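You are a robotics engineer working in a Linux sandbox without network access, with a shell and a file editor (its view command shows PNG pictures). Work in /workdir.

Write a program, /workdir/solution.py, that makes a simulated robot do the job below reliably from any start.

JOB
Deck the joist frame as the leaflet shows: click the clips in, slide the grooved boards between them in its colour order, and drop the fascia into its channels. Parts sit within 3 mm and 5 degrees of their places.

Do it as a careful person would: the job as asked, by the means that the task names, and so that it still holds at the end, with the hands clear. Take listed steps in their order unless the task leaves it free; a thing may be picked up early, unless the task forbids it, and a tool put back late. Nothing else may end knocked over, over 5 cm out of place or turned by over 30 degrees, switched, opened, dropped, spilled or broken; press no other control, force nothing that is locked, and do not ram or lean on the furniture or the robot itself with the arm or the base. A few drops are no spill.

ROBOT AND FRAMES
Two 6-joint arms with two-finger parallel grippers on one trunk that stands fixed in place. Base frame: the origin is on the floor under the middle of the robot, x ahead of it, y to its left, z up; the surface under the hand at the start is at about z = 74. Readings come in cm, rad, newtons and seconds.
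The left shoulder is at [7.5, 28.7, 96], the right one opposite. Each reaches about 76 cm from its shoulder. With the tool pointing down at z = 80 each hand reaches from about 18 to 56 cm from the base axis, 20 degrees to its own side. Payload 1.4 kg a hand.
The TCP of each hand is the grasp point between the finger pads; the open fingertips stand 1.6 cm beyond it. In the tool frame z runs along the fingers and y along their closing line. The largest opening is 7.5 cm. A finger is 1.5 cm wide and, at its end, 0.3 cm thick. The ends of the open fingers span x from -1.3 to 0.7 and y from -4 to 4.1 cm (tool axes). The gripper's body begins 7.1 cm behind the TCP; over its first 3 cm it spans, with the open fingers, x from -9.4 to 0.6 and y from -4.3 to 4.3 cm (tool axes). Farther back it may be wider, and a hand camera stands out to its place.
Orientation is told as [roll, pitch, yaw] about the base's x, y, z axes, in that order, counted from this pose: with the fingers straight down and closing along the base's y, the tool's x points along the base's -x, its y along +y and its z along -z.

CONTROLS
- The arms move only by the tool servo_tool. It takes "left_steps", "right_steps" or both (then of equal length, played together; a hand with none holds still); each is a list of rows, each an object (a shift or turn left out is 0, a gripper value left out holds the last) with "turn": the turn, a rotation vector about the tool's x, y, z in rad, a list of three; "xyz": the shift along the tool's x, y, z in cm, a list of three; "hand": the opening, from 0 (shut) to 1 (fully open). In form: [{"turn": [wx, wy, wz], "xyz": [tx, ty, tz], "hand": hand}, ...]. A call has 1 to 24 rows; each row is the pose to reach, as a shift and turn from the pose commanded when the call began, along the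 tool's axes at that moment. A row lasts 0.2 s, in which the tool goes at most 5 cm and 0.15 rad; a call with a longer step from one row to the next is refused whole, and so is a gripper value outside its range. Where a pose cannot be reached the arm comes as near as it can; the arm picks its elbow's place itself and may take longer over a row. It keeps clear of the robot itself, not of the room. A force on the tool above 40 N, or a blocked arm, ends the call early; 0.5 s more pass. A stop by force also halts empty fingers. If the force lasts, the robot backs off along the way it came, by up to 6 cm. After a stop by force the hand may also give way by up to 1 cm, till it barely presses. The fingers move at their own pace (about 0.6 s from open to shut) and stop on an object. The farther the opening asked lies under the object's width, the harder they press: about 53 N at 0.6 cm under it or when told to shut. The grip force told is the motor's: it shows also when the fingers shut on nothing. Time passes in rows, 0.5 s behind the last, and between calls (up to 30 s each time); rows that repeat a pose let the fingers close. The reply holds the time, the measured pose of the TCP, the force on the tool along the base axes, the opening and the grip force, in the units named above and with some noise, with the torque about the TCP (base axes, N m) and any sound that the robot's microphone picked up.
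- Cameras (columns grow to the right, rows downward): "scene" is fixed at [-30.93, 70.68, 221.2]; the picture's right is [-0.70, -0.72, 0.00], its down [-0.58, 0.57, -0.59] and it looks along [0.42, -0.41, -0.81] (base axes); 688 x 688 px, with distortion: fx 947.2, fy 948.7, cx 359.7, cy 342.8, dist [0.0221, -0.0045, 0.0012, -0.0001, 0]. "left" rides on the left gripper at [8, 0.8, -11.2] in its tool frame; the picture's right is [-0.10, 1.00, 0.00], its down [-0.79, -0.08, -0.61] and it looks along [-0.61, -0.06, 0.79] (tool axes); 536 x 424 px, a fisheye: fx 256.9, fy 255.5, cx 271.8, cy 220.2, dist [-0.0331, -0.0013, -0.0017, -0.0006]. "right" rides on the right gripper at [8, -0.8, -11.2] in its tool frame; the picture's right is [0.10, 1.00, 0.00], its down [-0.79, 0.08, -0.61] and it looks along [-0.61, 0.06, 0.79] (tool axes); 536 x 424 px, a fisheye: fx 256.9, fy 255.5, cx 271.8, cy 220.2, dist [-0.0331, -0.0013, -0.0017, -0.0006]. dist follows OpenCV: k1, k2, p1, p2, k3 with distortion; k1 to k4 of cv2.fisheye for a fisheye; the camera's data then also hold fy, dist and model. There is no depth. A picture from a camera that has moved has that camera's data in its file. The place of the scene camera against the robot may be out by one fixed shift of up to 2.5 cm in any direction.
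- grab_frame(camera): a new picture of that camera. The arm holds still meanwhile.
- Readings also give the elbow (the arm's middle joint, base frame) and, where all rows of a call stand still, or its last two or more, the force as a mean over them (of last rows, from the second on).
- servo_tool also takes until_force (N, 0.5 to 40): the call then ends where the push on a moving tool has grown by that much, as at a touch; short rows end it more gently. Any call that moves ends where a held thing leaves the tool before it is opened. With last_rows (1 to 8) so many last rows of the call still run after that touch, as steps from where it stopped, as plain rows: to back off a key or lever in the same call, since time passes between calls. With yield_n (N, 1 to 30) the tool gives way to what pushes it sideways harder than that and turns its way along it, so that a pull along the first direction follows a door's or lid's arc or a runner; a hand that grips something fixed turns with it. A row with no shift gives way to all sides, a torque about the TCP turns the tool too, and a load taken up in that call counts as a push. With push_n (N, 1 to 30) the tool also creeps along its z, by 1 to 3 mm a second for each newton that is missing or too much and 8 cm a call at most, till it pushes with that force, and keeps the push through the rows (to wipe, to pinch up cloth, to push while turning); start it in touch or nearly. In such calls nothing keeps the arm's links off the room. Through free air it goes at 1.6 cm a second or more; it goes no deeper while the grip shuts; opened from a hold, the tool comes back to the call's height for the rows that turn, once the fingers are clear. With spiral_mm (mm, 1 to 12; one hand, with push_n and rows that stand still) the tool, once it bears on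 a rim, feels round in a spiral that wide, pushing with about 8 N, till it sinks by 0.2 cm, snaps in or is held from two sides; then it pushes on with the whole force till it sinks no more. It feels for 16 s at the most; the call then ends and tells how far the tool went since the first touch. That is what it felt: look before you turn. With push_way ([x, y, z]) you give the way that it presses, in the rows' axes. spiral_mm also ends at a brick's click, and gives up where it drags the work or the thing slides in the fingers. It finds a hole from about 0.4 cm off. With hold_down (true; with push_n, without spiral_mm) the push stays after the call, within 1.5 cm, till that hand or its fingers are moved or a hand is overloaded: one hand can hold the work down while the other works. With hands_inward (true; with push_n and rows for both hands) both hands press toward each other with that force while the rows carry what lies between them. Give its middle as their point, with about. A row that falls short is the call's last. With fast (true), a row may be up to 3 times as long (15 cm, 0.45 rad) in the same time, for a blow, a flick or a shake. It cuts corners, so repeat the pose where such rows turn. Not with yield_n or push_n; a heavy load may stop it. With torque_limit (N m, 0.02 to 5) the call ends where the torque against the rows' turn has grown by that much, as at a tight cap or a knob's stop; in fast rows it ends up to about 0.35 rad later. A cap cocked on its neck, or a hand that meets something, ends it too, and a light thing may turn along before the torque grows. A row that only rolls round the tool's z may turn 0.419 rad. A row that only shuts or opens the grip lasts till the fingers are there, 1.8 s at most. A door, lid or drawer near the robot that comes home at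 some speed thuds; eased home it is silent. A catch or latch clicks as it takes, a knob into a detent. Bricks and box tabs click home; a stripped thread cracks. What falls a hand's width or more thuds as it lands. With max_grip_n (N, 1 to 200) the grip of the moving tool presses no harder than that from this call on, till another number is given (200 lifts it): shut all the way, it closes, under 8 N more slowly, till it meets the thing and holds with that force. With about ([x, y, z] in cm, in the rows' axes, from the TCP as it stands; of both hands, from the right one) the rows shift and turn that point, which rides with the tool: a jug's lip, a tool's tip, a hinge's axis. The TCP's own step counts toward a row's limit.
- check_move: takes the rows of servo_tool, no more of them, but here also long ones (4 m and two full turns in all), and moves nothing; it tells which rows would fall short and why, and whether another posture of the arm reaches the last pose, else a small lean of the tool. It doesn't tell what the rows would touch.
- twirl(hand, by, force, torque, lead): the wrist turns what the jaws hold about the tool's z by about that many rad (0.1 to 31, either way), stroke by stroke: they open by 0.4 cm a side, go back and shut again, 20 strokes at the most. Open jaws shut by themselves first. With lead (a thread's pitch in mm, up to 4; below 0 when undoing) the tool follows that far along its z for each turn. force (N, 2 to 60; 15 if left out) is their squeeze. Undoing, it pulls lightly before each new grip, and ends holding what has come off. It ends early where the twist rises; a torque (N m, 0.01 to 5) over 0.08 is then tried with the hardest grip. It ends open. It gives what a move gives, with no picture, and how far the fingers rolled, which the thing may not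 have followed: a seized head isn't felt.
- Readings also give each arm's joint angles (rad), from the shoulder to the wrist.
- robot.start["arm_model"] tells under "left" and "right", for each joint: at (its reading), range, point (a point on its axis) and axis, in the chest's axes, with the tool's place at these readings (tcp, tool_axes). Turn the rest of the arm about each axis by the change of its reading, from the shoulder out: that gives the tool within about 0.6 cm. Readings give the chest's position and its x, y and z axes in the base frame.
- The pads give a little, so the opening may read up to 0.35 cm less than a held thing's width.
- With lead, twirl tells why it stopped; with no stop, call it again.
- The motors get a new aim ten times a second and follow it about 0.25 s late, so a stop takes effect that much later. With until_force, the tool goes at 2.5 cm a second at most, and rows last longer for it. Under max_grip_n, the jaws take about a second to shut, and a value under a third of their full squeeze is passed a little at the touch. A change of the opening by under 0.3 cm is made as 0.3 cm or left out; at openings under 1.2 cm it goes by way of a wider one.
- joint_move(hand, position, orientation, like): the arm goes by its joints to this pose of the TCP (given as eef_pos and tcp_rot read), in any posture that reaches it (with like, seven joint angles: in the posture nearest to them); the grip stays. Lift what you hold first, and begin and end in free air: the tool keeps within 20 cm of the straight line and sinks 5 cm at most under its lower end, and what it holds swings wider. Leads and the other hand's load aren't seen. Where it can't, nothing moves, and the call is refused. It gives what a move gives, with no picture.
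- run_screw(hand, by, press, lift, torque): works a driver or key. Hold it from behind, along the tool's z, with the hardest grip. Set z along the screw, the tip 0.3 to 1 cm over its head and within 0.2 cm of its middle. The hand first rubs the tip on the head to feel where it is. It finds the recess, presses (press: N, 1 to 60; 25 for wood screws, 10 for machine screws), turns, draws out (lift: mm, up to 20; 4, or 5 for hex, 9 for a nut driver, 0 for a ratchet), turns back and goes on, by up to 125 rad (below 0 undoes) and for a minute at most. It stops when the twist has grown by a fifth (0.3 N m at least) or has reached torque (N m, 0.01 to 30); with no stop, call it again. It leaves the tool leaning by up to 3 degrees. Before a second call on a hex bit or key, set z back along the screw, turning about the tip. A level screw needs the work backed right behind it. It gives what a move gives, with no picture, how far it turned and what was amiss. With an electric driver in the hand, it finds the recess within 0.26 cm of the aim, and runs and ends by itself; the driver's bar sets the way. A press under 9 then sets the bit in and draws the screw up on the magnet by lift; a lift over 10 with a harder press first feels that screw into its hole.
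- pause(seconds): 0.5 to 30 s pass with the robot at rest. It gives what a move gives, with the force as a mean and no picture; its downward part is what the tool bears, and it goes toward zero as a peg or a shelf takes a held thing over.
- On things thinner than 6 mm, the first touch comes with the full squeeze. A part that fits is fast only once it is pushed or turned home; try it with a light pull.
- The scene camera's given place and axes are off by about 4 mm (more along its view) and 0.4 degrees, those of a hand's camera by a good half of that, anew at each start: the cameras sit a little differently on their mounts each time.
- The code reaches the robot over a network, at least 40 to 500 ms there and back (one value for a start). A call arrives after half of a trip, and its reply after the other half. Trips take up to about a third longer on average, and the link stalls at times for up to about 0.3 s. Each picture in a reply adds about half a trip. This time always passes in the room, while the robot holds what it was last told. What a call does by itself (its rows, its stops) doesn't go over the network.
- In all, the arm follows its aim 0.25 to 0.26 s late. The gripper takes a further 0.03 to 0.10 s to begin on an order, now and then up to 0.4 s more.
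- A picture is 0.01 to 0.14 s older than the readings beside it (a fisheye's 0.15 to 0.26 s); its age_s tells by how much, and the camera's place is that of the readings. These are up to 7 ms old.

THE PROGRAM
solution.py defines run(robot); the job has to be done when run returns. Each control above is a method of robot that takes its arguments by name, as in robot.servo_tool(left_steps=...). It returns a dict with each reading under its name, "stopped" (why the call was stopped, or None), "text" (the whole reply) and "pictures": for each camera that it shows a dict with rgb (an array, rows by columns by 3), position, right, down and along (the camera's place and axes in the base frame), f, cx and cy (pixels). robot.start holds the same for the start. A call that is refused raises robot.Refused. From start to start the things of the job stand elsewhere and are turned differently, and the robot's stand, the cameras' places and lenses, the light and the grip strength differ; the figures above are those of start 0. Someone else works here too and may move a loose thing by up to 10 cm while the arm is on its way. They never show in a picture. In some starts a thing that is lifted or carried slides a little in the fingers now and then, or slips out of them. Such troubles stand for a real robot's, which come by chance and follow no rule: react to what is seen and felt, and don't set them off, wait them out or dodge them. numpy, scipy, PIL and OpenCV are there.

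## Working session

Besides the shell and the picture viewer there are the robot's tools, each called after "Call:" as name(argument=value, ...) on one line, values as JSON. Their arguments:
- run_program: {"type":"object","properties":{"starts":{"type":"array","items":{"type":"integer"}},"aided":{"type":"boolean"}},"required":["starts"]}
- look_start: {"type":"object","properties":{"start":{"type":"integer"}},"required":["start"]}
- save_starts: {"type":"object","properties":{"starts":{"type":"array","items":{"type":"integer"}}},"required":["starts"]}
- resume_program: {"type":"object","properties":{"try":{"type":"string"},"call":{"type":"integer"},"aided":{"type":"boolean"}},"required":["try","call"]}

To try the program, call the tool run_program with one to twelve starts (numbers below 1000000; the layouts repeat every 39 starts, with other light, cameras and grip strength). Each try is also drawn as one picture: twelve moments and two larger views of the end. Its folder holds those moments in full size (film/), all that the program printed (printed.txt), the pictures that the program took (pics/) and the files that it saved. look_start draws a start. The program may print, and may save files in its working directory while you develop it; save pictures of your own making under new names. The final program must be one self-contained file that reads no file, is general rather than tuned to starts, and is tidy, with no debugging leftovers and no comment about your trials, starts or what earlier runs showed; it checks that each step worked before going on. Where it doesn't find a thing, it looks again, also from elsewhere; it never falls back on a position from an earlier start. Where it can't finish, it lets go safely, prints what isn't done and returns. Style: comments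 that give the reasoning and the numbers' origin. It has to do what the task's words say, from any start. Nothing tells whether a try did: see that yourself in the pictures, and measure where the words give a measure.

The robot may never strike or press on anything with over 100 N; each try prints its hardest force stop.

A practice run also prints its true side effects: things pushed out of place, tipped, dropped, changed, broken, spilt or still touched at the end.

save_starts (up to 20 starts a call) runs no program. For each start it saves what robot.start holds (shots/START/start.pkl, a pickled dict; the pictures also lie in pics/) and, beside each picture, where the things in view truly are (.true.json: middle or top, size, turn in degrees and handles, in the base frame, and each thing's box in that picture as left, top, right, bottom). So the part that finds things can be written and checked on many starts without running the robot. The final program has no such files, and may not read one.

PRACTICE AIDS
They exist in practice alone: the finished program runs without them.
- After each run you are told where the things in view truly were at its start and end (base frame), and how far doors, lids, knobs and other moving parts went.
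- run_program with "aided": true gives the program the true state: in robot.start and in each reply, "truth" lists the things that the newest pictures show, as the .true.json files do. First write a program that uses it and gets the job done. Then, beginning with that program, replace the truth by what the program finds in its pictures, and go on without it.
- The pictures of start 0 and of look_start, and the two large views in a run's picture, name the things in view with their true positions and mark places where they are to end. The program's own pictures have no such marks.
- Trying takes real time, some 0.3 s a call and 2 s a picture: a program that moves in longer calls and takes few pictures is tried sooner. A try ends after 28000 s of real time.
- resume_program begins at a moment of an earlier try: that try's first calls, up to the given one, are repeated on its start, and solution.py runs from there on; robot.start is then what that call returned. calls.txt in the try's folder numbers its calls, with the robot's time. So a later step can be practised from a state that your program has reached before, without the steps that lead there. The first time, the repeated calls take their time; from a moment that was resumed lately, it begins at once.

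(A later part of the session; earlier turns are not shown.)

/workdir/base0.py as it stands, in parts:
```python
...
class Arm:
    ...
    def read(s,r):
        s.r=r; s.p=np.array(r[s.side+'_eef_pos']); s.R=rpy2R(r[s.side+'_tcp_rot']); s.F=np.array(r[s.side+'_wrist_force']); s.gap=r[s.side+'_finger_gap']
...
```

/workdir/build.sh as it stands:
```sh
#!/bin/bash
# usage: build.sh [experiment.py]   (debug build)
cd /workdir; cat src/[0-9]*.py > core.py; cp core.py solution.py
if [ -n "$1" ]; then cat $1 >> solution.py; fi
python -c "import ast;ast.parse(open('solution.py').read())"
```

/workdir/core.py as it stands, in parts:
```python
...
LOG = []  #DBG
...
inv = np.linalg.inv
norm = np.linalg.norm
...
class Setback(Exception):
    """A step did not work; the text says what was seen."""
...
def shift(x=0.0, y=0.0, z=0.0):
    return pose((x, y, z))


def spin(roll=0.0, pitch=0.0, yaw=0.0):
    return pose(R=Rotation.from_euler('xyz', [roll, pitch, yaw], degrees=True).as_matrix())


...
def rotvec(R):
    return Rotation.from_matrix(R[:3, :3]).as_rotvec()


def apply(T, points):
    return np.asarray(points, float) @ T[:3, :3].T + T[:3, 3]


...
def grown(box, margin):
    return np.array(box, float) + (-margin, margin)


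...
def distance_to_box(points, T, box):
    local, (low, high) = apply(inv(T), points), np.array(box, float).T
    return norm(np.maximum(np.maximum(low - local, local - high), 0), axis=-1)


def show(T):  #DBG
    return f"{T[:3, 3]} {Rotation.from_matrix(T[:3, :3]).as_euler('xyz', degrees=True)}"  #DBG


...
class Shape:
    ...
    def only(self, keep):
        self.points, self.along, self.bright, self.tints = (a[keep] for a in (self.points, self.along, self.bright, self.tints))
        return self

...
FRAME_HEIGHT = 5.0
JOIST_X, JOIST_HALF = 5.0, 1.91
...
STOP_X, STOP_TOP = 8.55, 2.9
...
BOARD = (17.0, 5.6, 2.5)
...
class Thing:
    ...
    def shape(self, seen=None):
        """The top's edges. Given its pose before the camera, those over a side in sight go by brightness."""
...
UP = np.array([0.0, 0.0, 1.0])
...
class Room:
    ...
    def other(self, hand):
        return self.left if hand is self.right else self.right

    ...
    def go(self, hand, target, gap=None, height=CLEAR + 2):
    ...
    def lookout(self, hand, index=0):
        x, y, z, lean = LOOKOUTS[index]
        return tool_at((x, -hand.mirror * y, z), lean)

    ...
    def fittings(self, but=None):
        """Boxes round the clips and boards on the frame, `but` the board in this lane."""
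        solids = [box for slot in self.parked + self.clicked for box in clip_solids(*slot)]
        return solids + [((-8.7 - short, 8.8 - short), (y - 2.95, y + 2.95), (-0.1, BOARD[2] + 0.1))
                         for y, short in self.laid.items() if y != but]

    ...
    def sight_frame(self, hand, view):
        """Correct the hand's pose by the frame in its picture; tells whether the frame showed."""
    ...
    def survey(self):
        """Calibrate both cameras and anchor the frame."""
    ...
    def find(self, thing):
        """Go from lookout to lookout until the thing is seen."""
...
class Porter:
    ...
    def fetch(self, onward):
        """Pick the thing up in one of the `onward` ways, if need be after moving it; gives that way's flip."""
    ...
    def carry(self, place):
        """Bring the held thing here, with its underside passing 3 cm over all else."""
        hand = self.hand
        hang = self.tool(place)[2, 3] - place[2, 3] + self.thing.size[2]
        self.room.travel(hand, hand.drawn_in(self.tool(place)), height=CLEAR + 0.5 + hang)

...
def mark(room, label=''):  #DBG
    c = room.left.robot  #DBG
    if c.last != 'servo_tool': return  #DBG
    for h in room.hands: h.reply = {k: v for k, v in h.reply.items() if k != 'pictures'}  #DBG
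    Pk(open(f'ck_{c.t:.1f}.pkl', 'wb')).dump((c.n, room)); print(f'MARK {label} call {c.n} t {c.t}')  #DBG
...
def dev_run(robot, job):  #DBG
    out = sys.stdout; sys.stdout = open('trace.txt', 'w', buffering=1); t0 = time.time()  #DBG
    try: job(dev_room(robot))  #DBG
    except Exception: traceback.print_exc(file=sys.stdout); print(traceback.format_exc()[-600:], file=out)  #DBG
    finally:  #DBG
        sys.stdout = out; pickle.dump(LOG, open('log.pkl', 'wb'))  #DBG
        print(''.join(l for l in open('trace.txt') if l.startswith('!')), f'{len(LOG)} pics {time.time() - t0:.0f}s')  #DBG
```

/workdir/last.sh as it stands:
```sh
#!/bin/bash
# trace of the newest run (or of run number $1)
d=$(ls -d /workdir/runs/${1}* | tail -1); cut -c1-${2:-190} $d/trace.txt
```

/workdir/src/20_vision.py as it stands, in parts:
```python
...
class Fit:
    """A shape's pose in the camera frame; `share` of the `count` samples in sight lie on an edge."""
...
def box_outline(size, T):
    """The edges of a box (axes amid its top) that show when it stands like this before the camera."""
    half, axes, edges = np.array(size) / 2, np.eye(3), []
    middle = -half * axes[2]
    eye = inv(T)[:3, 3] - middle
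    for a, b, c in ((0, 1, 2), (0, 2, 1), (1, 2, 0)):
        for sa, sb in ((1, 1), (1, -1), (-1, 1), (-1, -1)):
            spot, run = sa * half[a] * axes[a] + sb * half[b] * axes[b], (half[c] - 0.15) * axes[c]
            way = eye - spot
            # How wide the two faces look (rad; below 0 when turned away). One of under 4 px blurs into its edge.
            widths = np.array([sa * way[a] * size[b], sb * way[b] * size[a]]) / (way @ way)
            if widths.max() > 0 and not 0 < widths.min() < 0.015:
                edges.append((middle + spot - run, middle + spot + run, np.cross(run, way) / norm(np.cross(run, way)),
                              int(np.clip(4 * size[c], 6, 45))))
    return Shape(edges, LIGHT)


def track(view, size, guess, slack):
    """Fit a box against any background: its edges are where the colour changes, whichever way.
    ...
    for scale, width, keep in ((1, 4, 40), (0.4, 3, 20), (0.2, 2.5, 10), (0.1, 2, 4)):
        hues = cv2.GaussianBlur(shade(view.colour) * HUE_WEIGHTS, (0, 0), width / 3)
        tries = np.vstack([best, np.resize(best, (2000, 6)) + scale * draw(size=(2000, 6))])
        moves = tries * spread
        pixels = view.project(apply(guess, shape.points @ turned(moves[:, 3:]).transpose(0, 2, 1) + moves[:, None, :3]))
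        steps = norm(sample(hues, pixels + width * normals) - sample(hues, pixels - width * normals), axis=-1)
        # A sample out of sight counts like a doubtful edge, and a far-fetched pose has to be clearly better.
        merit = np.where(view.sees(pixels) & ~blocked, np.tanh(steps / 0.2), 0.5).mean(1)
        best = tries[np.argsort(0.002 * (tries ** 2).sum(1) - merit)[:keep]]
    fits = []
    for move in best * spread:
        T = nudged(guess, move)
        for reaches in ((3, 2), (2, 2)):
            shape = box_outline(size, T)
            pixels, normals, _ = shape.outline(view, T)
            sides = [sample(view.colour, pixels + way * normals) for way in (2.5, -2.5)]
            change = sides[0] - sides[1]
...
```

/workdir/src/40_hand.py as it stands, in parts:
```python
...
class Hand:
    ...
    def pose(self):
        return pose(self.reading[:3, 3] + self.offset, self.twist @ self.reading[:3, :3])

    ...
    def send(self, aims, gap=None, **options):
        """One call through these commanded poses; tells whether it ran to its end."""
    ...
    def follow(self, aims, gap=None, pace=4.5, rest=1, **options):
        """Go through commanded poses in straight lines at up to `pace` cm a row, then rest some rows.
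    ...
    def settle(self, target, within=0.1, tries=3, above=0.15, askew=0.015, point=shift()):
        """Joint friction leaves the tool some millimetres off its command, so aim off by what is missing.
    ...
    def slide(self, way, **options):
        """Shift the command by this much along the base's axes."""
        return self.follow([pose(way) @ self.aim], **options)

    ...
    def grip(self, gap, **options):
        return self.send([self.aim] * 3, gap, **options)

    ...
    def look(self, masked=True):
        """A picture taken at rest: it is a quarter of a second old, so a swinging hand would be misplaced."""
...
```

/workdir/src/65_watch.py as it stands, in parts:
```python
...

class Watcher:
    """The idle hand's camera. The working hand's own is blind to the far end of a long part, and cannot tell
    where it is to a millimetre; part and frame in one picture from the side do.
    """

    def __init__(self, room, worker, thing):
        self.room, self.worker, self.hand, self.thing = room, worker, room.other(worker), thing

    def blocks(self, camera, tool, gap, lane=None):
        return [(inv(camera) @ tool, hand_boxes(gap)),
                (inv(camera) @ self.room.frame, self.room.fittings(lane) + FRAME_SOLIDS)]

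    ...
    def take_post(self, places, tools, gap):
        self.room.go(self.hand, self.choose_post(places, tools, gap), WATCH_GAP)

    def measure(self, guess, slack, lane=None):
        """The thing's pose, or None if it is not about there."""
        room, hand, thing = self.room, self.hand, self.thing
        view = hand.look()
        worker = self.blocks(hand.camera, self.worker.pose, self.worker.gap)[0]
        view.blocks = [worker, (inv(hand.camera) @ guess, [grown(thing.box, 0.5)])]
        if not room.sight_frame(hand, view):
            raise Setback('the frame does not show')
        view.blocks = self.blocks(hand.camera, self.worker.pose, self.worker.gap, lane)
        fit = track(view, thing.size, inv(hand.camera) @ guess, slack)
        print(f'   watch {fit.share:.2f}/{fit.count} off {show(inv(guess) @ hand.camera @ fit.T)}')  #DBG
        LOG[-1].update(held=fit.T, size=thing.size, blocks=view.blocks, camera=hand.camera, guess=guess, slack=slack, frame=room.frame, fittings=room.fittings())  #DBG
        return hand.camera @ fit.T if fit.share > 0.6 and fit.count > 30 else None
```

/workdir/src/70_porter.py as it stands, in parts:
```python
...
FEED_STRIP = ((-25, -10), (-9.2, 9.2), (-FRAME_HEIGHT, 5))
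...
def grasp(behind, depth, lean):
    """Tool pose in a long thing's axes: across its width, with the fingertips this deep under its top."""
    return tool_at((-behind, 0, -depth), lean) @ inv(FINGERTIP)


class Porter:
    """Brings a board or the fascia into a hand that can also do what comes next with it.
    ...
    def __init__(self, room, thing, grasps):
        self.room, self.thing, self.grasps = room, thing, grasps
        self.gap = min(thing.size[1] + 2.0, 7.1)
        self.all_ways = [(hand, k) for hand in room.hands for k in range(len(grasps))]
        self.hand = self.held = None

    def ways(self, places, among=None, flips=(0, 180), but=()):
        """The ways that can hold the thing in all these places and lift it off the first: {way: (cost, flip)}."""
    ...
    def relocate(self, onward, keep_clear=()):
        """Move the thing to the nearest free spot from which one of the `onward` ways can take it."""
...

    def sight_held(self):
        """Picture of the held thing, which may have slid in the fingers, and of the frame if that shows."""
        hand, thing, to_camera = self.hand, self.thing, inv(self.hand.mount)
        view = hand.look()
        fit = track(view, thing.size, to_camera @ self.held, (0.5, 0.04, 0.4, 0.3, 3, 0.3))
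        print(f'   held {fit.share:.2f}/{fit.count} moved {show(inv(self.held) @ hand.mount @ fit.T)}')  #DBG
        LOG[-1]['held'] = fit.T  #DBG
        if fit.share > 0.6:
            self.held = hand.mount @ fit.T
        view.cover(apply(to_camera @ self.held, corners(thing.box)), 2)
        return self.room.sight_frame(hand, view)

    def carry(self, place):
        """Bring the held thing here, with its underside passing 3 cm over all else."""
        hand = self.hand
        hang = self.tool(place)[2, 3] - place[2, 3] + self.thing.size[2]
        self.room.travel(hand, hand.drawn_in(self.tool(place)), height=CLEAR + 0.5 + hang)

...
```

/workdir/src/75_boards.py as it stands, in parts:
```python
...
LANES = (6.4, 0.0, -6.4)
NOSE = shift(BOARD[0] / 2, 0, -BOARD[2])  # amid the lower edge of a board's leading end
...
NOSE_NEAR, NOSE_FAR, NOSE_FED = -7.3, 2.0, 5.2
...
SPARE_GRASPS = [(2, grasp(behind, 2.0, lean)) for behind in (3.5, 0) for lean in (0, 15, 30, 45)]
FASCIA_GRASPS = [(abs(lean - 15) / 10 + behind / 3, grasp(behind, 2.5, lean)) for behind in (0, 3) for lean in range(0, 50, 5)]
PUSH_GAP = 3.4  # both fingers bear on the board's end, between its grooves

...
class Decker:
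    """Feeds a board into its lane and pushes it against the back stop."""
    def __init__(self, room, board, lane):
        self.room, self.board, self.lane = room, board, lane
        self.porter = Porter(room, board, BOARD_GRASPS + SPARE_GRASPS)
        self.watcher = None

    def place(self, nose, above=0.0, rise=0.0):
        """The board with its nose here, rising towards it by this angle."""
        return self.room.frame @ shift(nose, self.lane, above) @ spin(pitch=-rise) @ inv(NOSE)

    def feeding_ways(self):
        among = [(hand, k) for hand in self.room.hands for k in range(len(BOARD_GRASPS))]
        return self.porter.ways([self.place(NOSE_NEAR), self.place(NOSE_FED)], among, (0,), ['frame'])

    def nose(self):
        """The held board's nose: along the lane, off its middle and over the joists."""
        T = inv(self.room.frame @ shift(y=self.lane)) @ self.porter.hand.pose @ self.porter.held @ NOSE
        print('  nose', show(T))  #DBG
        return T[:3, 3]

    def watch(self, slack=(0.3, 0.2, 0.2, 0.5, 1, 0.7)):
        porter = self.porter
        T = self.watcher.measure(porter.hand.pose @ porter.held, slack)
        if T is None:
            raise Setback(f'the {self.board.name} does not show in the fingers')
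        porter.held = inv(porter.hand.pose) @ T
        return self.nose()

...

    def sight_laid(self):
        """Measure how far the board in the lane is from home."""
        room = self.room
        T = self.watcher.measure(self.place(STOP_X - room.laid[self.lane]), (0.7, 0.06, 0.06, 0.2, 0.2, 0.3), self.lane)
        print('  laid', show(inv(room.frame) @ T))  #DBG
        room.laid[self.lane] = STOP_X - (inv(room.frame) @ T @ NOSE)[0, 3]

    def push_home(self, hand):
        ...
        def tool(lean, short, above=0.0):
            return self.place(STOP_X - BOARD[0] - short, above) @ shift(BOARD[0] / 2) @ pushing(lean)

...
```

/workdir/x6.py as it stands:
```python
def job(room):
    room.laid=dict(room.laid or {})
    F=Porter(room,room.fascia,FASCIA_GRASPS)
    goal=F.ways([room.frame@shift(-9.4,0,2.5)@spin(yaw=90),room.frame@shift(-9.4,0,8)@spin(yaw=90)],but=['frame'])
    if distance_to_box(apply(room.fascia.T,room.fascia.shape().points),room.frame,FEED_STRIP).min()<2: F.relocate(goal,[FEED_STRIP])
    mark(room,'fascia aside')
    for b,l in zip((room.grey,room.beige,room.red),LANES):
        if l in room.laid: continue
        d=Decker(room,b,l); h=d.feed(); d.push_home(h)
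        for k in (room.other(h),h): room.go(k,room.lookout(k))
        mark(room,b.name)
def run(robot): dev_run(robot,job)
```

```bash
cd /workdir && python - <<'E'
s=open('src/20_vision.py').read()
s=s.replace('''    half, axes, edges = np.array(size) / 2, np.eye(3), []
    middle = -half * axes[2]
''','''    half, axes, edges = np.array(size) / 2 - 0.03, np.eye(3), []  # the edges are slightly rounded
    middle = -size[2] / 2 * axes[2]
''')
s=s.replace("best = tries[np.argsort(0.002 * (tries ** 2).sum(1) - merit)[:keep]]","best = tries[np.argsort(0.004 * (tries ** 2).sum(1) - merit)[:keep]]")
open('src/20_vision.py','w').write(s)

s=open('src/75_boards.py').read()
i=s.index('    def watch(self, slack'); j=s.index('    def sight_laid')
s=s[:i]+'''    def watch(self, slacks=(NARROW, WIDE)):
        porter = self.porter
        T = self.watcher.measure(porter.hand.pose @ porter.held, slacks)
        if T is None:
            raise Setback(f'the {self.board.name} does not show in the fingers')
        porter.held = inv(porter.hand.pose) @ T
        return self.nose()

    def shifted(self, x=0.0, y=0.0, z=0.0):
        """The hand's command, shifted along the frame's axes."""
        return pose(self.room.frame[:3, :3] @ (x, y, z)) @ self.porter.hand.aim

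    def pivoted(self, T, R):
        """A command turned by R (frame axes) about the lane's middle on the near joist."""
        pivot = self.room.frame @ shift(-JOIST_X - 1, self.lane)
        return pivot @ R @ inv(pivot) @ T

    def enter_near(self):
        """The joist stands 6 mm proud of the clips: up to their wings, down onto that ledge, and wriggle in."""
        porter, hand = self.porter, self.porter.hand
        for _ in range(4):
            for _ in range(3):
                hand.settle(porter.tool(self.place(NOSE_NEAR, 0.6)), 0.15, 2, 0.15, 0.012, porter.held @ NOSE)
                if np.all(np.abs(self.watch() - (NOSE_NEAR, 0, 0.6)) < (0.3, 0.2, 0.25)):
                    break
            touch, back = CLIP_NOSES[0] + 0.15 - self.nose()[0], hand.aim
            aims = [self.shifted(touch * part) for part in (0.5, 0.9, 1)] + [self.shifted(touch, 0, -z) for z in (0.4, 0.8)]
            hand.send(aims + [self.shifted(touch + x, y, -1.0) for x, y in WRIGGLE])
            if self.nose()[0] > CLIP_NOSES[0] + 1.1:
                return
            hand.follow([self.shifted(-1.6), back], pace=1)
        raise Setback(f'the {self.board.name} does not enter the near clips')

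    def enter_far(self):
        """The same at the far joist. The near clips guide the board now, so its nose is raised and lowered by turning it."""
        hand = self.porter.hand
        for rise in (2.2, 3.2, 1.5, 4):
            hand.follow([self.shifted(NOSE_FAR - self.nose()[0])], pace=1.5)
            for _ in range(3):
                self.watch()
                miss = pose(R=(spin(pitch=-rise) @ inv(hand.pose @ self.porter.held) @ self.room.frame)[:3, :3])
                print('  miss', show(miss))  #DBG
                if norm(rotvec(miss)[1:]) < 0.015:
                    break
                hand.follow([self.pivoted(hand.aim, miss)], pace=0.3)
            touch, back = CLIP_NOSES[1] + 0.15 - self.nose()[0], hand.aim
            aims = [self.shifted(touch * part) for part in (0.4, 0.8, 1)]
            hand.send(aims + [self.pivoted(self.shifted(touch + x), spin(0, (rise + 1) * min(1, x / 0.8), 2 * y)) for x, y in WRIGGLE])
            if self.nose()[0] > CLIP_NOSES[1] + 1.1:
                return
            hand.follow([back], pace=0.8)
        raise Setback(f'the {self.board.name} does not enter the far clips')

    def feed(self):
        porter = self.porter
        porter.fetch(self.feeding_ways())
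        hand = porter.hand
        porter.carry(self.place(NOSE_NEAR - 1.5, 3))
        self.watcher = Watcher(self.room, hand, self.board)
        places = [self.place(NOSE_NEAR - 1.5, 3), self.place(NOSE_FED)]
        self.watcher.take_post(places, [porter.tool(place) for place in places], porter.gap)
        self.watch([WIDE])
        self.enter_near()
        self.enter_far()
        self.watch()  #DBG
        self.room.laid[self.lane] = STOP_X - self.nose()[0]
        hand.grip(BOARD[1] + 0.6)
        hand.follow([self.shifted(-2, 0, 4)], pace=1.5)
        return hand

'''+s[j:]
s=s.replace("(0.7, 0.06, 0.06, 0.2, 0.2, 0.3), self.lane)","[(0.7, 0.06, 0.06, 0.2, 0.2, 0.3)], self.lane)")
s=s.replace("PUSH_GAP = 3.4","""CLIP_NOSES = (-JOIST_X - 1.3, JOIST_X - 1.3)
# Forward and sideways, row by row. The arm gives about 1 cm for 3 N, so a nose that is held up
# is pressed on with 5 N at most while it is swept across the 6 mm in which the clips catch it.
WRIGGLE = [(0.1 * row, 0.8 * np.sin(row * np.pi / 8)) for row in range(1, 17)] + [(1.6, 0)]
PUSH_GAP = 3.4""")
open('src/75_boards.py','w').write(s)

s=open('src/65_watch.py').read()
i=s.index('    def measure(')
s=s[:i]+'''    def measure(self, guess, slacks, lane=None):
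        """The thing's pose, or None if it is not about there. A wider slack is tried if the fit is poor."""
        room, hand, thing = self.room, self.hand, self.thing
        view = hand.look()
        worker = self.blocks(hand.camera, self.worker.pose, self.worker.gap)[0]
        view.blocks = [worker, (inv(hand.camera) @ guess, [grown(thing.box, 0.5)])]
        if not room.sight_frame(hand, view):
            raise Setback('the frame does not show')
        view.blocks, fits = self.blocks(hand.camera, self.worker.pose, self.worker.gap, lane), []
        for slack in slacks:
            fits.append(track(view, thing.size, inv(hand.camera) @ guess, slack))
            print(f'   watch {fits[-1].share:.2f}/{fits[-1].count} off {show(inv(guess) @ hand.camera @ fits[-1].T)}')  #DBG
            if fits[-1].share > 0.72:
                break
        fit = max(fits, key=Fit.hits)
        LOG[-1].update(held=fit.T, size=thing.size, blocks=view.blocks, camera=hand.camera, guess=guess, slack=slack, frame=room.frame, fittings=room.fittings())  #DBG
        return hand.camera @ fit.T if fit.share > 0.6 and fit.count > 30 else None


'''
s=s.replace("\n\nclass Watcher","""# How far a held thing may be from where the readings put it (cm and degrees): after a short move, and after a
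# long one or a slide in the fingers.
NARROW, WIDE = (0.15, 0.2, 0.2, 0.5, 1, 0.7), (0.5, 0.5, 0.6, 1, 2.5, 1.5)


class Watcher""")
open('src/65_watch.py','w').write(s)
E
./build.sh x6.py
```

```text
(no output)
```

Call:
resume_program(try="016_start4", call=295, aided=true)

```text
start 4: the program ran to its end; ended at 577 s after 76 calls; force stops 0; side effects: none; picture: runs/017_start4/film.png
truly, at the start (base frame, cm): grey grooved board middle [55.1, 32.5, 75.2], turned -78.0 degrees; beige grooved board middle [64.8, 42.7, 75.2], turned -98.0 degrees; red grooved board middle [35.0, 32.4, 75.2], turned -1.0 degrees; white fascia board middle [27.4, -7.6, 77.7], turned -90.0 degrees; black deck clip middle [49.3, -16.4, 76.6], turned -79.0 degrees; black deck clip middle [50.1, -20.2, 76.6], turned -79.0 degrees; black deck clip middle [50.8, -23.9, 76.6], turned -79.0 degrees; black deck clip middle [51.6, -27.6, 76.6], turned -79.0 degrees; black deck clip middle [54.2, -15.5, 76.6], turned -79.0 degrees; black deck clip middle [55.0, -19.2, 76.6], turned -79.0 degrees; black deck clip middle [55.7, -22.9, 76.6], turned -79.0 degrees; black deck clip middle [56.5, -26.6, 76.6], turned -79.0 degrees; folded blue t-shirt middle [44.7, -55.2, 77.1], turned -89.0 degrees; folded blue t-shirt middle [45.0, -54.8, 75.0], turned -91.0 degrees
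truly, at the end (base frame, cm): grey grooved board middle [53.3, 16.4, 80.2], turned -90.0 degrees; beige grooved board middle [53.2, 10.0, 80.2], turned -91.0 degrees; red grooved board middle [53.3, 3.5, 80.2], turned -90.0 degrees; white fascia board middle [29.4, -17.1, 77.7], turned -90.0 degrees; black deck clip middle [58.2, 19.6, 79.6], turned -90.0 degrees; black deck clip middle [58.2, 13.2, 79.6], turned -90.0 degrees; black deck clip middle [58.2, 6.8, 79.6], turned -91.0 degrees; black deck clip middle [58.2, 0.4, 79.6], turned -90.0 degrees; black deck clip middle [48.2, 19.6, 79.6], turned -90.0 degrees; black deck clip middle [48.2, 6.8, 79.6], turned -90.0 degrees; black deck clip middle [48.2, 0.4, 79.6], turned -89.0 degrees; clip holder middle [52.0, -21.7, 75.0], turned -79.0 degrees; folded blue t-shirt middle [44.7, -55.2, 77.1], turned -89.0 degrees; folded blue t-shirt middle [45.0, -54.8, 75.0], turned -91.0 degrees; orange border piece middle [47.2, 58.9, 75.1], turned -1.0 degrees
 24 pics 151s
```

```bash
cd /workdir && ./last.sh 017 170 | grep -v '^   pic\|^   frame' | sed -n '/^POST/,$p' | grep -v 'like \|^   at' | cut -c1-125
```

```text
POST 0.055 apart 4.6 [ -6. -15.  13.] lean 35 yaw 20
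   r t=468.4 n=13 at [47.21 -5.2  91.91] lag [-0.05 -0.11 -0.09] F [ 0.2 -0.6 -1.4] gap 1.46/0  
   watch 0.97/90 off [-0.18 -0.16 -0.87] [-0.24  5.33  0.08]
  nose [-9.71  0.16  0.71] [ 0.39  7.07 -0.22]
   l t=470.2 n=4 at [30.56 10.08 81.96] lag [-0.4   0.39 -0.42] F [ 0.  -0.6 -1. ] gap 5.56/52  
   l t=471.2 n=2 at [30.58 10.13 81.99] lag [-0.47  0.49 -0.67] F [-0.4  0.7 -2.5] gap 5.56/52  
   watch 0.95/106 off [0.01 0.06 0.09] [0.08 0.31 0.04]
  nose [-7.37  0.21  0.37] [0.08 0.57 0.34]
   l t=472.6 n=2 at [30.64  9.97 82.25] lag [-0.48  0.53 -0.65] F [-0.6  0.7 -0.8] gap 5.56/52  
   watch 0.97/107 off [0.04 0.01 0.01] [0.03 0.05 0.03]
  nose [-7.27  0.01  0.63] [0.17 0.62 0.16]
  nose [-7.27  0.01  0.63] [0.17 0.62 0.16]
   l t=478.0 n=22 at [33.47 10.01 81.47] lag [-0.37  0.57 -0.43] F [-0.6 -1.3 -0.6] gap 5.56/52  
  nose [-4.43  0.23 -0.05] [0.89 0.22 0.73]
  nose [-4.43  0.23 -0.05] [0.89 0.22 0.73]
   l t=480.1 n=8 at [39.77 10.01 81.34] lag [-0.5   0.57 -0.56] F [-0.7  1.1 -1.3] gap 5.56/52  
   watch 0.90/130 off [-0.13 -0.11  0.2 ] [-0.15 -0.23 -0.34]
  nose [1.77 0.   0.13] [ 0.26 -0.29  0.29]
  miss [0. 0. 0.] [-0.25 -1.91 -0.29]
   l t=481.8 n=3 at [40.04  9.97 81.14] lag [-0.15  0.48 -0.52] F [ 0.5 -0.6  1. ] gap 5.56/52  
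   watch 0.90/132 off [ 0.05  0.13 -0.07] [-0.18 -0.34 -0.19]
  nose [ 2.17 -0.04  0.38] [-0.32 -2.41 -0.2 ]
  miss [0. 0. 0.] [0.32 0.21 0.21]
  nose [ 2.17 -0.04  0.38] [-0.32 -2.41 -0.2 ]
   l t=486.8 n=20 at [43.22 10.06 81.47] lag [-0.38  0.57 -0.4 ] F [-2.7  2.6 -0.1] gap 5.56/52  
  nose [ 5.25 -0.    0.02] [ 0.05  0.17 -0.45]
   watch 0.94/155 off [-0.06 -0.17  0.23] [0.42 0.92 0.75]
  nose [ 5.15 -0.04  0.12] [0.47 1.09 0.31]
  nose [ 5.15 -0.04  0.12] [0.47 1.09 0.31]
   l t=488.6 n=3 at [43.4   9.96 81.58] lag [-0.2   0.47 -0.29] F [-1.1 -0.4  0.3] gap 6.16/0  
   l t=490.4 n=6 at [41.98  9.8  85.26] lag [ 0.38  0.31 -0.61] F [ 1.5 -0.1 -1.1] gap 6.16/0  
   l t=491.6 n=3 at [38.92 10.12 85.16] lag [ 0.21  0.22 -0.3 ] F [ 1.2 -1.  -0.9] gap 3.35/0  
   watch 0.94/177 off [ 0.21 -0.02  0.03] [ 0.31 -0.07 -0.25]
  laid [-3.15 -0.02  2.53] [ 0.31 -0.07 -0.25]
   l t=493.6 n=5 at [39.18  9.94 81.69] lag [ 0.27  0.26 -0.07] F [0.7 0.5 0.7] gap 3.35/0  
   l t=496.8 n=13 at [43.56  9.87 81.29] lag [-0.99  0.22 -0.24] F [-5.1  0.6  6.2] gap 3.35/0  
  pushed 35 [-0.11 -0.04  0.28] [-0.39  0.89  0.48] [ 0.25 -0.04 -0.17]
   l t=498.7 n=7 at [40.87 10.27 85.7 ] lag [ 0.06  0.37 -0.76] F [ 0.3  0.2 -1.2] gap 3.35/0  
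   watch 0.87/191 off [-0.04 -0.05  0.03] [0.23 0.09 0.26]
  laid [ 0.01 -0.05  2.53] [0.23 0.09 0.26]
   r t=502.4 n=13 at [ 30.98 -26.99 101.55] lag [-0.02  0.01 -0.45] F [0.7 1.3 0.2] gap 1.46/0  
   l t=505.4 n=12 at [ 31.37  27.14 101.57] lag [ 0.37  0.14 -0.43] F [ 0.5 -0.4 -0.6] gap 3.35/0  
MARK beige board call 333 t 505.4
FETCH red board left 3 (0.7, 180) (0.7, 0)
   l t=510.5 n=22 at [35.32 25.66 82.34] lag [0.16 0.17 0.13] F [0.8 0.3 0.1] gap 7.06/0  
   l t=512.2 n=5 at [34.99 25.57 79.26] lag [0.22 0.27 0.2 ] F [0.8 0.5 0.4] gap 7.06/0  
   l t=514.0 n=5 at [34.89 25.63 76.12] lag [0.17 0.37 0.11] F [-2.   0.2  1.6] gap 7.06/0  
  grasp off [ 0.1   0.07 -0.16] [0.15 0.59 0.12]
   l t=515.4 n=3 at [34.86 25.55 76.11] lag [0.14 0.29 0.1 ] F [ 0.  -0.4  2.7] gap 5.56/52  
   l t=516.8 n=4 at [34.49 25.63 78.46] lag [-0.23  0.37 -0.55] F [-0.7  0.9 -1.2] gap 5.56/52  
   l t=522.1 n=24 at [29.08  3.93 83.86] lag [-0.14  0.43 -0.26] F [ 0.3 -0.2 -1.9] gap 5.56/52  
POST 0.044 apart 5.2 [ -6. -15.  21.] lean 35 yaw 40
   r t=529.3 n=11 at [ 47.28 -11.68  99.8 ] lag [ 0.02 -0.19 -0.2 ] F [-1.1  0.5 -0.4] gap 1.46/0  
   watch 0.96/122 off [-0.09  0.48 -0.96] [ 0.62 -0.65 -1.4 ]
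  nose [-9.08  0.84  1.55] [ 1.36  0.65 -1.14]
   l t=531.1 n=4 at [30.68  2.94 82.6 ] lag [-0.29  0.51 -0.42] F [-0.4 -0.4 -0.2] gap 5.56/52  
   l t=532.1 n=2 at [30.81  3.02 82.63] lag [-0.31  0.59 -0.58] F [-1.1  0.3 -1.7] gap 5.56/52  
   watch 0.89/122 off [-0.06 -0.05 -0.03] [0.08 0.15 0.14]
  nose [-7.39  0.07  0.39] [ 0.35  0.28 -0.16]
  nose [-7.39  0.07  0.39] [ 0.35  0.28 -0.16]
   l t=537.5 n=22 at [32.19  3.13 82.4 ] lag [-1.77  0.69  0.19] F [-5.  -0.3  5.1] gap 5.56/52  
  nose [-6.14  0.09 -0.43] [ 1.63  2.58 -0.76]
   l t=539.5 n=7 at [30.95  2.82 82.36] lag [-0.17  0.39 -0.85] F [ 1.3 -1.1 -1.7] gap 5.56/52  
   l t=540.5 n=2 at [30.84  3.01 82.81] lag [-0.22  0.47 -0.81] F [ 1.9 -1.  -2.2] gap 5.56/52  
   watch 0.91/118 off [0.07 0.09 0.43] [ 0.17 -2.75  1.06]
  nose [-7.17  0.38  1.48] [ 0.28 -2.75  1.2 ]
   l t=541.9 n=2 at [30.8   2.97 83.  ] lag [-0.24  0.47 -0.47] F [-1.3  0.3 -0.7] gap 5.56/52  
   l t=542.8 n=2 at [30.77  2.91 82.66] lag [-0.26  0.46 -0.33] F [-0.5  0.4 -0.8] gap 5.56/52  
   watch 0.90/116 off [ 0.02 -0.09  0.06] [ 0.02 -0.06 -0.06]
  nose [-7.31 -0.13  0.76] [ 0.06 -0.44 -0.01]
  nose [-7.31 -0.13  0.76] [ 0.06 -0.44 -0.01]
   l t=548.2 n=22 at [33.3   3.27 81.58] lag [-0.5   0.81 -0.41] F [-0.5  0.3 -1.3] gap 5.56/52  
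  nose [-4.82  0.44 -0.45] [1.11 0.09 0.59]
  nose [-4.82  0.44 -0.45] [1.11 0.09 0.59]
   l t=550.6 n=9 at [40.12  3.29 81.39] lag [-0.49  0.83 -0.6 ] F [-1.1  1.7 -0.8] gap 5.56/52  
   watch 0.88/105 off [ 0.   -0.14  0.39] [-0.25 -0.15 -0.01]
  nose [ 2.03  0.25 -0.14] [ 0.87 -0.4   0.41]
  miss [0. 0. 0.] [-0.85 -1.8  -0.42]
   l t=552.2 n=3 at [40.11  3.32 81.25] lag [-0.42  0.77 -0.54] F [0.2 0.6 1.3] gap 5.56/52  
   watch 0.88/104 off [ 0.   -0.    0.02] [-0.13  0.04 -0.12]
  nose [2.07 0.22 0.04] [ 0.01 -1.51  0.29]
  miss [0. 0. 0.] [-0.   -0.69 -0.29]
  nose [2.07 0.22 0.04] [ 0.01 -1.51  0.29]
   l t=557.3 n=20 at [43.5   3.29 81.54] lag [-0.55  0.74 -0.43] F [-7.6  5.3 -0.2] gap 5.56/52  
  nose [ 5.34  0.07 -0.38] [ 0.36  1.17 -0.23]
   watch 0.83/103 off [0.02 0.06 0.1 ] [-0.28 -0.8   0.12]
  nose [ 5.4   0.13 -0.16] [ 0.08  0.37 -0.11]
  nose [ 5.4   0.13 -0.16] [ 0.08  0.37 -0.11]
   l t=558.9 n=3 at [43.84  3.1  81.57] lag [-0.21  0.55 -0.4 ] F [-0.8 -0.8 -0.1] gap 6.17/0  
   l t=560.7 n=6 at [42.46  2.99 85.22] lag [ 0.41  0.44 -0.75] F [-0.4 -1.1 -0.2] gap 6.17/0  
   l t=562.5 n=6 at [39.06  3.8  84.86] lag [ 0.09  0.29 -0.6 ] F [0.8 0.2 0.6] gap 3.37/0  
   watch 0.95/145 off [ 0.08  0.03 -0.1 ] [ 0.06 -0.07  0.49]
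  laid [-3.02 -6.37  2.4 ] [ 0.06 -0.07  0.49]
   l t=564.5 n=5 at [39.29  3.42 81.99] lag [ 0.13  0.21 -0.07] F [-1.   0.2 -0.3] gap 3.37/0  
   l t=565.5 n=2 at [39.27  3.53 81.46] lag [ 0.15  0.23 -0.07] F [0.3 0.  0.2] gap 3.37/0  
   l t=568.5 n=12 at [43.62  3.58 81.36] lag [-1.04  0.3  -0.17] F [-4.9  0.   2.6] gap 3.37/0  
  pushed 35 [-0.19  0.07  0.26] [-0.36  1.26  0.78] [ 0.31  0.07 -0.1 ]
   l t=570.5 n=7 at [40.97  3.81 85.74] lag [ 0.16  0.3  -0.72] F [ 0.2 -0.4 -1.2] gap 3.37/0  
   watch 0.93/155 off [ 0.08 -0.01 -0.07] [ 0.02 -0.2  -0.02]
  laid [ 0.13 -6.41  2.43] [ 0.02 -0.2  -0.02]
   r t=573.7 n=11 at [ 31.29 -26.8  101.77] lag [ 0.29  0.2  -0.23] F [1.2 0.7 0.4] gap 1.46/0  
   l t=577.1 n=14 at [ 31.4   27.14 101.57] lag [ 0.4   0.14 -0.43] F [-0.4 -0.4 -1.2] gap 3.37/0  
MARK red board call 371 t 577.1
```

```bash
cd /workdir && python - <<'E'
s=open('src/70_porter.py').read()
i=s.index('    def sight_held(self):'); j=s.index('    def carry(')
s=s[:i]+'''    def place(self):
        return self.hand.pose @ self.held

    def shifted(self, x=0.0, y=0.0, z=0.0):
        """The hand's command, shifted along the frame's axes."""
        return pose(self.room.frame[:3, :3] @ (x, y, z)) @ self.hand.aim

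    def post_watcher(self, places):
        self.watcher = Watcher(self.room, self.hand, self.thing)
        self.watcher.take_post(places, [self.tool(place) for place in places], self.gap)

    def watch(self, slacks=(NARROW, WIDE)):
        """Have the watcher measure the held thing; that also takes up the hand's error and any slide in the fingers."""
        T = self.watcher.measure(self.place(), slacks)
        if T is None:
            raise Setback(f'the {self.thing.name} does not show in the fingers')
        self.held = inv(self.hand.pose) @ T

'''+s[j:]
s=s.replace("        self.hand = self.held = None\n\n    def ways","        self.hand = self.held = self.watcher = None\n\n    def ways")
open('src/70_porter.py','w').write(s)

s=open('src/75_boards.py').read()
i=s.index('    def watch(self, slacks'); j=s.index('    def pivoted')
s=s[:i]+s[j:]
s=s.replace("        self.watcher = None\n","")
s=s.replace("self.shifted(","porter.shifted(").replace("self.porter.hand.pose @ self.porter.held @ NOSE","self.porter.place() @ NOSE")
s=s.replace("""                if np.all(np.abs(self.watch() - (NOSE_NEAR, 0, 0.6)) < (0.3, 0.2, 0.25)):""","""                porter.watch()
                if np.all(np.abs(self.nose() - (NOSE_NEAR, 0, 0.6)) < (0.3, 0.2, 0.25)):""")
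s=s.replace("""            aims = [porter.shifted(touch * part) for part in (0.5, 0.9, 1)] + [porter.shifted(touch, 0, -z) for z in (0.4, 0.8)]
            hand.send(aims + [porter.shifted(touch + x, y, -1.0) for x, y in WRIGGLE])
""","""            down = self.nose()[2] + 0.6
            aims = [porter.shifted(touch * part) for part in (0.5, 0.9, 1)] + [porter.shifted(touch, 0, -down * part) for part in (0.4, 0.8)]
            hand.send(aims + [porter.shifted(touch + x, y, -down) for x, y in WRIGGLE])
""")
s=s.replace("""        hand = self.porter.hand
        for rise in""","""        porter, hand = self.porter, self.porter.hand
        for rise in""")
s=s.replace("                self.watch()\n","                porter.watch()\n").replace("inv(hand.pose @ self.porter.held)","inv(porter.place())")
s=s.replace("min(1, x / 0.8)","min(1, x / 0.5)")
i=s.index("        porter.carry(self.place(NOSE_NEAR - 1.5, 3))"); j=s.index("        self.enter_near()\n")
s=s[:i]+'''        hover = self.place(NOSE_NEAR - 2, 3)
        porter.carry(hover)
        porter.post_watcher([hover, self.place(NOSE_FED)])
        porter.watch([WIDE])
'''+s[j:]
s=s.replace("        self.watch()  #DBG\n","").replace("self.watcher.measure","self.porter.watcher.measure")
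s=s.replace("""# Forward and sideways, row by row. The arm gives about 1 cm for 3 N, so a nose that is held up
# is pressed on with 5 N at most while it is swept across the 6 mm in which the clips catch it.
WRIGGLE = [(0.1 * row, 0.8 * np.sin(row * np.pi / 8)) for row in range(1, 17)] + [(1.6, 0)]
""","""# Forward and sideways, row by row. The arm gives about 1 cm for 3 N, so a nose that is held up bears
# on the clips lightly enough to slide while it is swept twice across the 6 mm in which they catch it.
WRIGGLE = [(0.05 * row, 0.8 * np.sin(row * np.pi / 4)) for row in range(1, 17)] + [(1.2, 0), (1.6, 0), (1.7, 0)]
""")
i=s.index('FASCIA_GRASPS ='); j=s.index('\n',i)+1
s=s[:i]+s[j:]
open('src/75_boards.py','w').write(s)
E
cat > src/80_fascia.py <<'E'
# ---------------------------------------------------------------------------
# Fascia
# ---------------------------------------------------------------------------

# At home it stands on the table, with 1.7 mm of play across and 2.4 mm along it. The channels end 1 cm under the rails' top.
FASCIA_X, CHANNEL_TOP = -9.4, -1.0
# Held by its top 2 cm, it gets 1.7 cm into the channels before the far finger would meet the boards.
FASCIA_GRASPS = [(abs(lean - 15) / 10 + behind / 3, grasp(behind, 2.0, lean)) for behind in (0, 3) for lean in range(0, 50, 5)]
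FOOT = shift(z=-7.5)  # amid its underside
RELEASE = -2.7


class Facer:
    """Lowers the fascia into its channels and lets it drop the last 2 cm."""

    def __init__(self, room):
        self.room, self.fascia, self.flip = room, room.fascia, 0
        self.porter = Porter(room, room.fascia, FASCIA_GRASPS)

    def place(self, x=0.0, y=0.0, foot=-FRAME_HEIGHT, slant=0.0):
        """The fascia this far from home, with its foot at this height and its left end raised by `slant`."""
        return self.room.frame @ shift(FASCIA_X + x, y, foot) @ spin(slant, 0, 0) @ spin(yaw=90 + self.flip) @ inv(FOOT)

    def fitting_ways(self):
        return self.porter.ways([self.place(foot=RELEASE), self.place(-1, 0, 4)], but=['frame'])

    def misses(self, T, place):
        """How far both lower corners of the fascia at T are from those at `place`, along the frame's axes."""
        ends = [(s * self.fascia.size[0] / 2, 0, 0) for s in (-1, 1)]
        miss = (apply(T @ FOOT, ends) - apply(place @ FOOT, ends)) @ self.room.frame[:3, :3]
        print('  fascia', show(inv(self.room.frame) @ T @ FOOT @ spin(yaw=-90 - self.flip)), 'miss', miss.ravel())  #DBG
        return np.abs(miss).max(0)

    def clear_strip(self):
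        """The boards are fed in from the front, where the fascia may be standing."""
        self.room.find(self.fascia)
        if distance_to_box(apply(self.fascia.T, self.fascia.shape().points), self.room.frame, FEED_STRIP).min() < 2:
            self.porter.relocate(self.fitting_ways(), [FEED_STRIP])

    def enter(self):
        """The rails' ends guide it one way and a channel's wall the other, so it needs to be placed to 3 mm only.

        It comes down slightly aslant and too far left, with its foot between the rails' top and the channels'. It
        is pressed against the rails and lowered till the left end rests on its channel. The right end is then
        in its own, and is slid up to that one's wall, where the left end drops in too.
        """
        porter, hand = self.porter, self.porter.hand
        for _ in range(4):
            for foot in (1.0, -0.5):
                start = self.place(-0.5, 0.45, foot, 0.8)
                for _ in range(3):
                    hand.settle(porter.tool(start), 0.12, 2, 0.12, 0.008, porter.held @ FOOT)
                    porter.watch()
                    if np.all(self.misses(porter.place(), start) < ((0.35, 0.35, 0.4) if foot > 0 else (0.25, 0.2, 0.25))):
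                        break
            back = porter.shifted(z=1.5)
            hand.follow([porter.shifted(1.3, 0, -0.1), porter.shifted(1.3, 0, -1.1)], pace=0.4)
            porter.watch(); self.misses(porter.place(), self.place())  #DBG
            hand.follow([porter.shifted(0, -1.4, -0.6)], pace=0.25)
            porter.watch(); self.misses(porter.place(), self.place())  #DBG
            hand.follow([porter.shifted(-0.6, 0.8, -0.7)], pace=0.4)
            porter.watch()
            if np.all(self.misses(porter.place(), self.place(foot=RELEASE)) < (0.4, 0.4, CHANNEL_TOP - RELEASE - 0.6)):
                return
            hand.follow([porter.shifted(z=2.4), back], pace=1)
        raise Setback('the fascia does not enter its channels')

    def fit(self):
        porter = self.porter
        self.flip = porter.fetch(self.fitting_ways())
        hand, hover = porter.hand, self.place(-1.5, 0, 4)
        porter.carry(hover)
        porter.post_watcher([hover, self.place(foot=RELEASE)])
        porter.watch([(1.2, 0.5, 0.6, 1.5, 2.5, 1.5)])
        self.enter()
        hand.grip(self.fascia.size[1] + 0.8)
        hand.slide(5 * UP, pace=1.5)
        T = porter.watcher.measure(self.place(), [(0.1, 0.1, 0.5, 0.5, 1.5, 0.3)])
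        self.misses(T, self.place())


E
cat > x6.py <<'E'
def job(room):
    room.laid=dict(room.laid or {})
    if not room.laid: Facer(room).clear_strip()
    mark(room,'fascia aside')
    for b,l in zip((room.grey,room.beige,room.red),LANES):
        if l in room.laid: continue
        d=Decker(room,b,l); h=d.feed(); d.push_home(h)
        for k in (room.other(h),h): room.go(k,room.lookout(k))
        mark(room,b.name)
    f=Facer(room); f.fit(); h=f.porter.hand
    for k in (room.other(h),h): room.go(k,room.lookout(k))
def run(robot): dev_run(robot,job)
E
./build.sh x6.py
```

```text
(no output)
```

Call:
resume_program(try="017_start4", call=371, aided=true)

```text
start 4: the program ran to its end; ended at 578 s after 0 calls; force stops 0; side effects: none; picture: runs/018_start4/film.png
truly, at the start (base frame, cm): grey grooved board middle [55.1, 32.5, 75.2], turned -78.0 degrees; beige grooved board middle [64.8, 42.7, 75.2], turned -98.0 degrees; red grooved board middle [35.0, 32.4, 75.2], turned -1.0 degrees; white fascia board middle [27.4, -7.6, 77.7], turned -90.0 degrees; black deck clip middle [49.3, -16.4, 76.6], turned -79.0 degrees; black deck clip middle [50.1, -20.2, 76.6], turned -79.0 degrees; black deck clip middle [50.8, -23.9, 76.6], turned -79.0 degrees; black deck clip middle [51.6, -27.6, 76.6], turned -79.0 degrees; black deck clip middle [54.2, -15.5, 76.6], turned -79.0 degrees; black deck clip middle [55.0, -19.2, 76.6], turned -79.0 degrees; black deck clip middle [55.7, -22.9, 76.6], turned -79.0 degrees; black deck clip middle [56.5, -26.6, 76.6], turned -79.0 degrees; folded blue t-shirt middle [44.7, -55.2, 77.1], turned -89.0 degrees; folded blue t-shirt middle [45.0, -54.8, 75.0], turned -91.0 degrees
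truly, at the end (base frame, cm): grey grooved board middle [53.3, 16.4, 80.2], turned -90.0 degrees; beige grooved board middle [53.2, 10.0, 81.7], turned -90.0 degrees; red grooved board middle [40.6, 6.3, 78.4], turned -120.0 degrees; white fascia board middle [29.4, -17.1, 77.7], turned -90.0 degrees; black deck clip middle [58.2, 19.6, 79.6], turned -90.0 degrees; black deck clip middle [58.2, 13.2, 79.6], turned -90.0 degrees; black deck clip middle [58.2, 6.8, 79.6], turned -91.0 degrees; black deck clip middle [58.2, 0.4, 79.6], turned -90.0 degrees; black deck clip middle [48.2, 19.6, 79.6], turned -90.0 degrees; black deck clip middle [48.2, 13.2, 79.6], turned -91.0 degrees; black deck clip middle [48.2, 6.8, 79.6], turned -90.0 degrees; black deck clip middle [48.2, 0.4, 79.6], turned -89.0 degrees; clip holder middle [52.0, -21.7, 75.0], turned -79.0 degrees; folded blue t-shirt middle [44.7, -55.2, 77.1], turned -89.0 degrees; folded blue t-shirt middle [45.0, -54.8, 75.0], turned -91.0 degrees; orange border piece middle [47.2, 58.9, 75.1], turned -1.0 degrees
Traceback (most recent call last):
  File "solution.py", line 1646, in dev_run
    try: job(dev_room(robot))  #DBG
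             ~~~~~~~~^^^^^^^
  File "solution.py", line 1637, in dev_room
    c.n, room = load_room(sorted(glob.glob(f'/workdir/runs/*_start{start}/ck_{t:.1f}.pkl'))[-1], c)  #DBG
                          ~~~~~~~~~~~~~~~~~~~~~~~~~~~~~~~~~~~~~~~~~~~~~~~~~~~~~~~~~~~~~~~~~^^^^
IndexError: list index out of range

 0 pics 0s
```

```bash
cd /workdir && cat > x7.py <<'E'
def job(room):
    room.survey()
    f=Facer(room); f.fit(); h=f.porter.hand
    for k in (room.other(h),h): room.go(k,room.lookout(k))
def run(robot): dev_run(robot,job)
E
./build.sh x7.py
```

```text
(no output)
```

Call:
run_program(starts=[3,10], aided=true)

```text
start 3: the program ran to its end; ended at 12 s after 7 calls; force stops 0; side effects: none; picture: runs/019_start3/film.png
truly, at the start (base frame, cm): grey grooved board middle [47.0, 27.7, 75.2], turned -82.0 degrees; beige grooved board middle [51.9, 38.5, 75.2], turned -93.0 degrees; red grooved board middle [25.1, 28.2, 75.2], turned -22.0 degrees; white fascia board middle [23.6, -23.0, 77.7], turned -80.0 degrees; black deck clip middle [33.1, -13.5, 76.6], turned -86.0 degrees; black deck clip middle [33.3, -17.2, 76.6], turned -86.0 degrees; black deck clip middle [33.6, -21.0, 76.6], turned -86.0 degrees; black deck clip middle [33.9, -24.8, 76.6], turned -86.0 degrees; black deck clip middle [38.1, -13.1, 76.6], turned -86.0 degrees; black deck clip middle [38.3, -16.9, 76.6], turned -86.0 degrees; black deck clip middle [38.6, -20.7, 76.6], turned -86.0 degrees; black deck clip middle [38.9, -24.5, 76.6], turned -86.0 degrees; clip holder middle [36.0, -19.0, 75.0], turned -86.0 degrees; deck leaflet middle [67.2, -4.3, 87.3], turned -89.0 degrees
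truly, at the end (base frame, cm): grey grooved board middle [47.0, 27.7, 75.2], turned -82.0 degrees; beige grooved board middle [51.9, 38.5, 75.2], turned -93.0 degrees; red grooved board middle [25.1, 28.2, 75.2], turned -22.0 degrees; white fascia board middle [23.6, -23.0, 77.7], turned -80.0 degrees; black deck clip middle [33.1, -13.5, 76.6], turned -86.0 degrees; black deck clip middle [33.3, -17.2, 76.6], turned -86.0 degrees; black deck clip middle [33.6, -21.0, 76.6], turned -86.0 degrees; black deck clip middle [33.9, -24.8, 76.6], turned -86.0 degrees; black deck clip middle [38.1, -13.1, 76.6], turned -86.0 degrees; black deck clip middle [38.3, -16.9, 76.6], turned -86.0 degrees; black deck clip middle [38.6, -20.7, 76.6], turned -86.0 degrees; black deck clip middle [38.9, -24.5, 76.6], turned -86.0 degrees; clip holder middle [36.0, -19.0, 75.0], turned -86.0 degrees; deck leaflet middle [67.2, -4.3, 87.3], turned -89.0 degrees; orange border piece middle [37.2, 53.9, 75.1], turned -1.0 degrees; brown border piece middle [37.2, 60.5, 75.1], turned 1.0 degrees
ck(way, here[way][1])
    ~~~~~~~~~^^^^^^^^^^^^^^^^^^^
  File "solution.py", line 1332, in pick
    room.travel(hand, hand.drawn_in(pose(apply(room.frame, (-15, 0, 14)), (thing.T @ tool)[:3, :3])), self.gap)
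    ~~~~~~~~~~~^^^^^^^^^^^^^^^^^^^^^^^^^^^^^^^^^^^^^^^^^^^^^^^^^^^^^^^^^^^^^^^^^^^^^^^^^^^^^^^^^^^^^^^^^^^^^^^^
  File "solution.py", line 837, in travel
    self.go(hand, target, gap, height)
    ~~~~~~~^^^^^^^^^^^^^^^^^^^^^^^^^^^
  File "solution.py", line 844, in go
    raise Setback(f'the {hand.side} arm was stopped on its way')
<run_path>.Setback: the right arm was stopped on its way

 4 pics 12s

start 10: the program ran to its end; ended at 122 s after 82 calls; force stops 0; side effects: none; picture: runs/019_start10/film.png
truly, at the start (base frame, cm): grey grooved board middle [63.1, 26.1, 75.2], turned -89.0 degrees; beige grooved board middle [64.3, 37.9, 75.2], turned -87.0 degrees; red grooved board middle [42.8, 31.8, 75.2], turned 172.0 degrees; white fascia board middle [35.0, -22.7, 77.7], turned -86.0 degrees; black deck clip middle [46.3, -18.6, 76.6], turned -71.0 degrees; black deck clip middle [47.6, -22.2, 76.6], turned -71.0 degrees; black deck clip middle [48.8, -25.8, 76.6], turned -71.0 degrees; black deck clip middle [50.1, -29.4, 76.6], turned -71.0 degrees; black deck clip middle [51.1, -17.0, 76.6], turned -71.0 degrees; black deck clip middle [52.3, -20.6, 76.6], turned -71.0 degrees; black deck clip middle [53.5, -24.2, 76.6], turned -71.0 degrees; black deck clip middle [54.8, -27.8, 76.6], turned -71.0 degrees; folded blue t-shirt middle [49.8, -60.2, 77.1], turned -89.0 degrees; folded blue t-shirt middle [50.1, -59.8, 75.0], turned -91.0 degrees; clip holder middle [50.6, -23.2, 75.0], turned -71.0 degrees
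truly, at the end (base frame, cm): grey grooved board middle [63.1, 26.1, 75.2], turned -89.0 degrees; beige grooved board middle [64.3, 37.9, 75.2], turned -87.0 degrees; red grooved board middle [42.8, 31.8, 75.2], turned 172.0 degrees; white fascia board middle [48.7, 5.0, 77.7], turned -90.0 degrees; black deck clip middle [46.3, -18.6, 76.6], turned -71.0 degrees; black deck clip middle [47.6, -22.2, 76.6], turned -71.0 degrees; black deck clip middle [48.8, -25.8, 76.6], turned -71.0 degrees; black deck clip middle [50.1, -29.4, 76.6], turned -71.0 degrees; black deck clip middle [51.1, -17.0, 76.6], turned -71.0 degrees; black deck clip middle [52.3, -20.6, 76.6], turned -71.0 degrees; black deck clip middle [53.5, -24.2, 76.6], turned -71.0 degrees; black deck clip middle [54.8, -27.8, 76.6], turned -71.0 degrees; clip holder middle [50.6, -23.2, 75.0], turned -71.0 degrees; orange border piece middle [52.2, 53.9, 75.1], turned -1.0 degrees
 27 pics 120s
```

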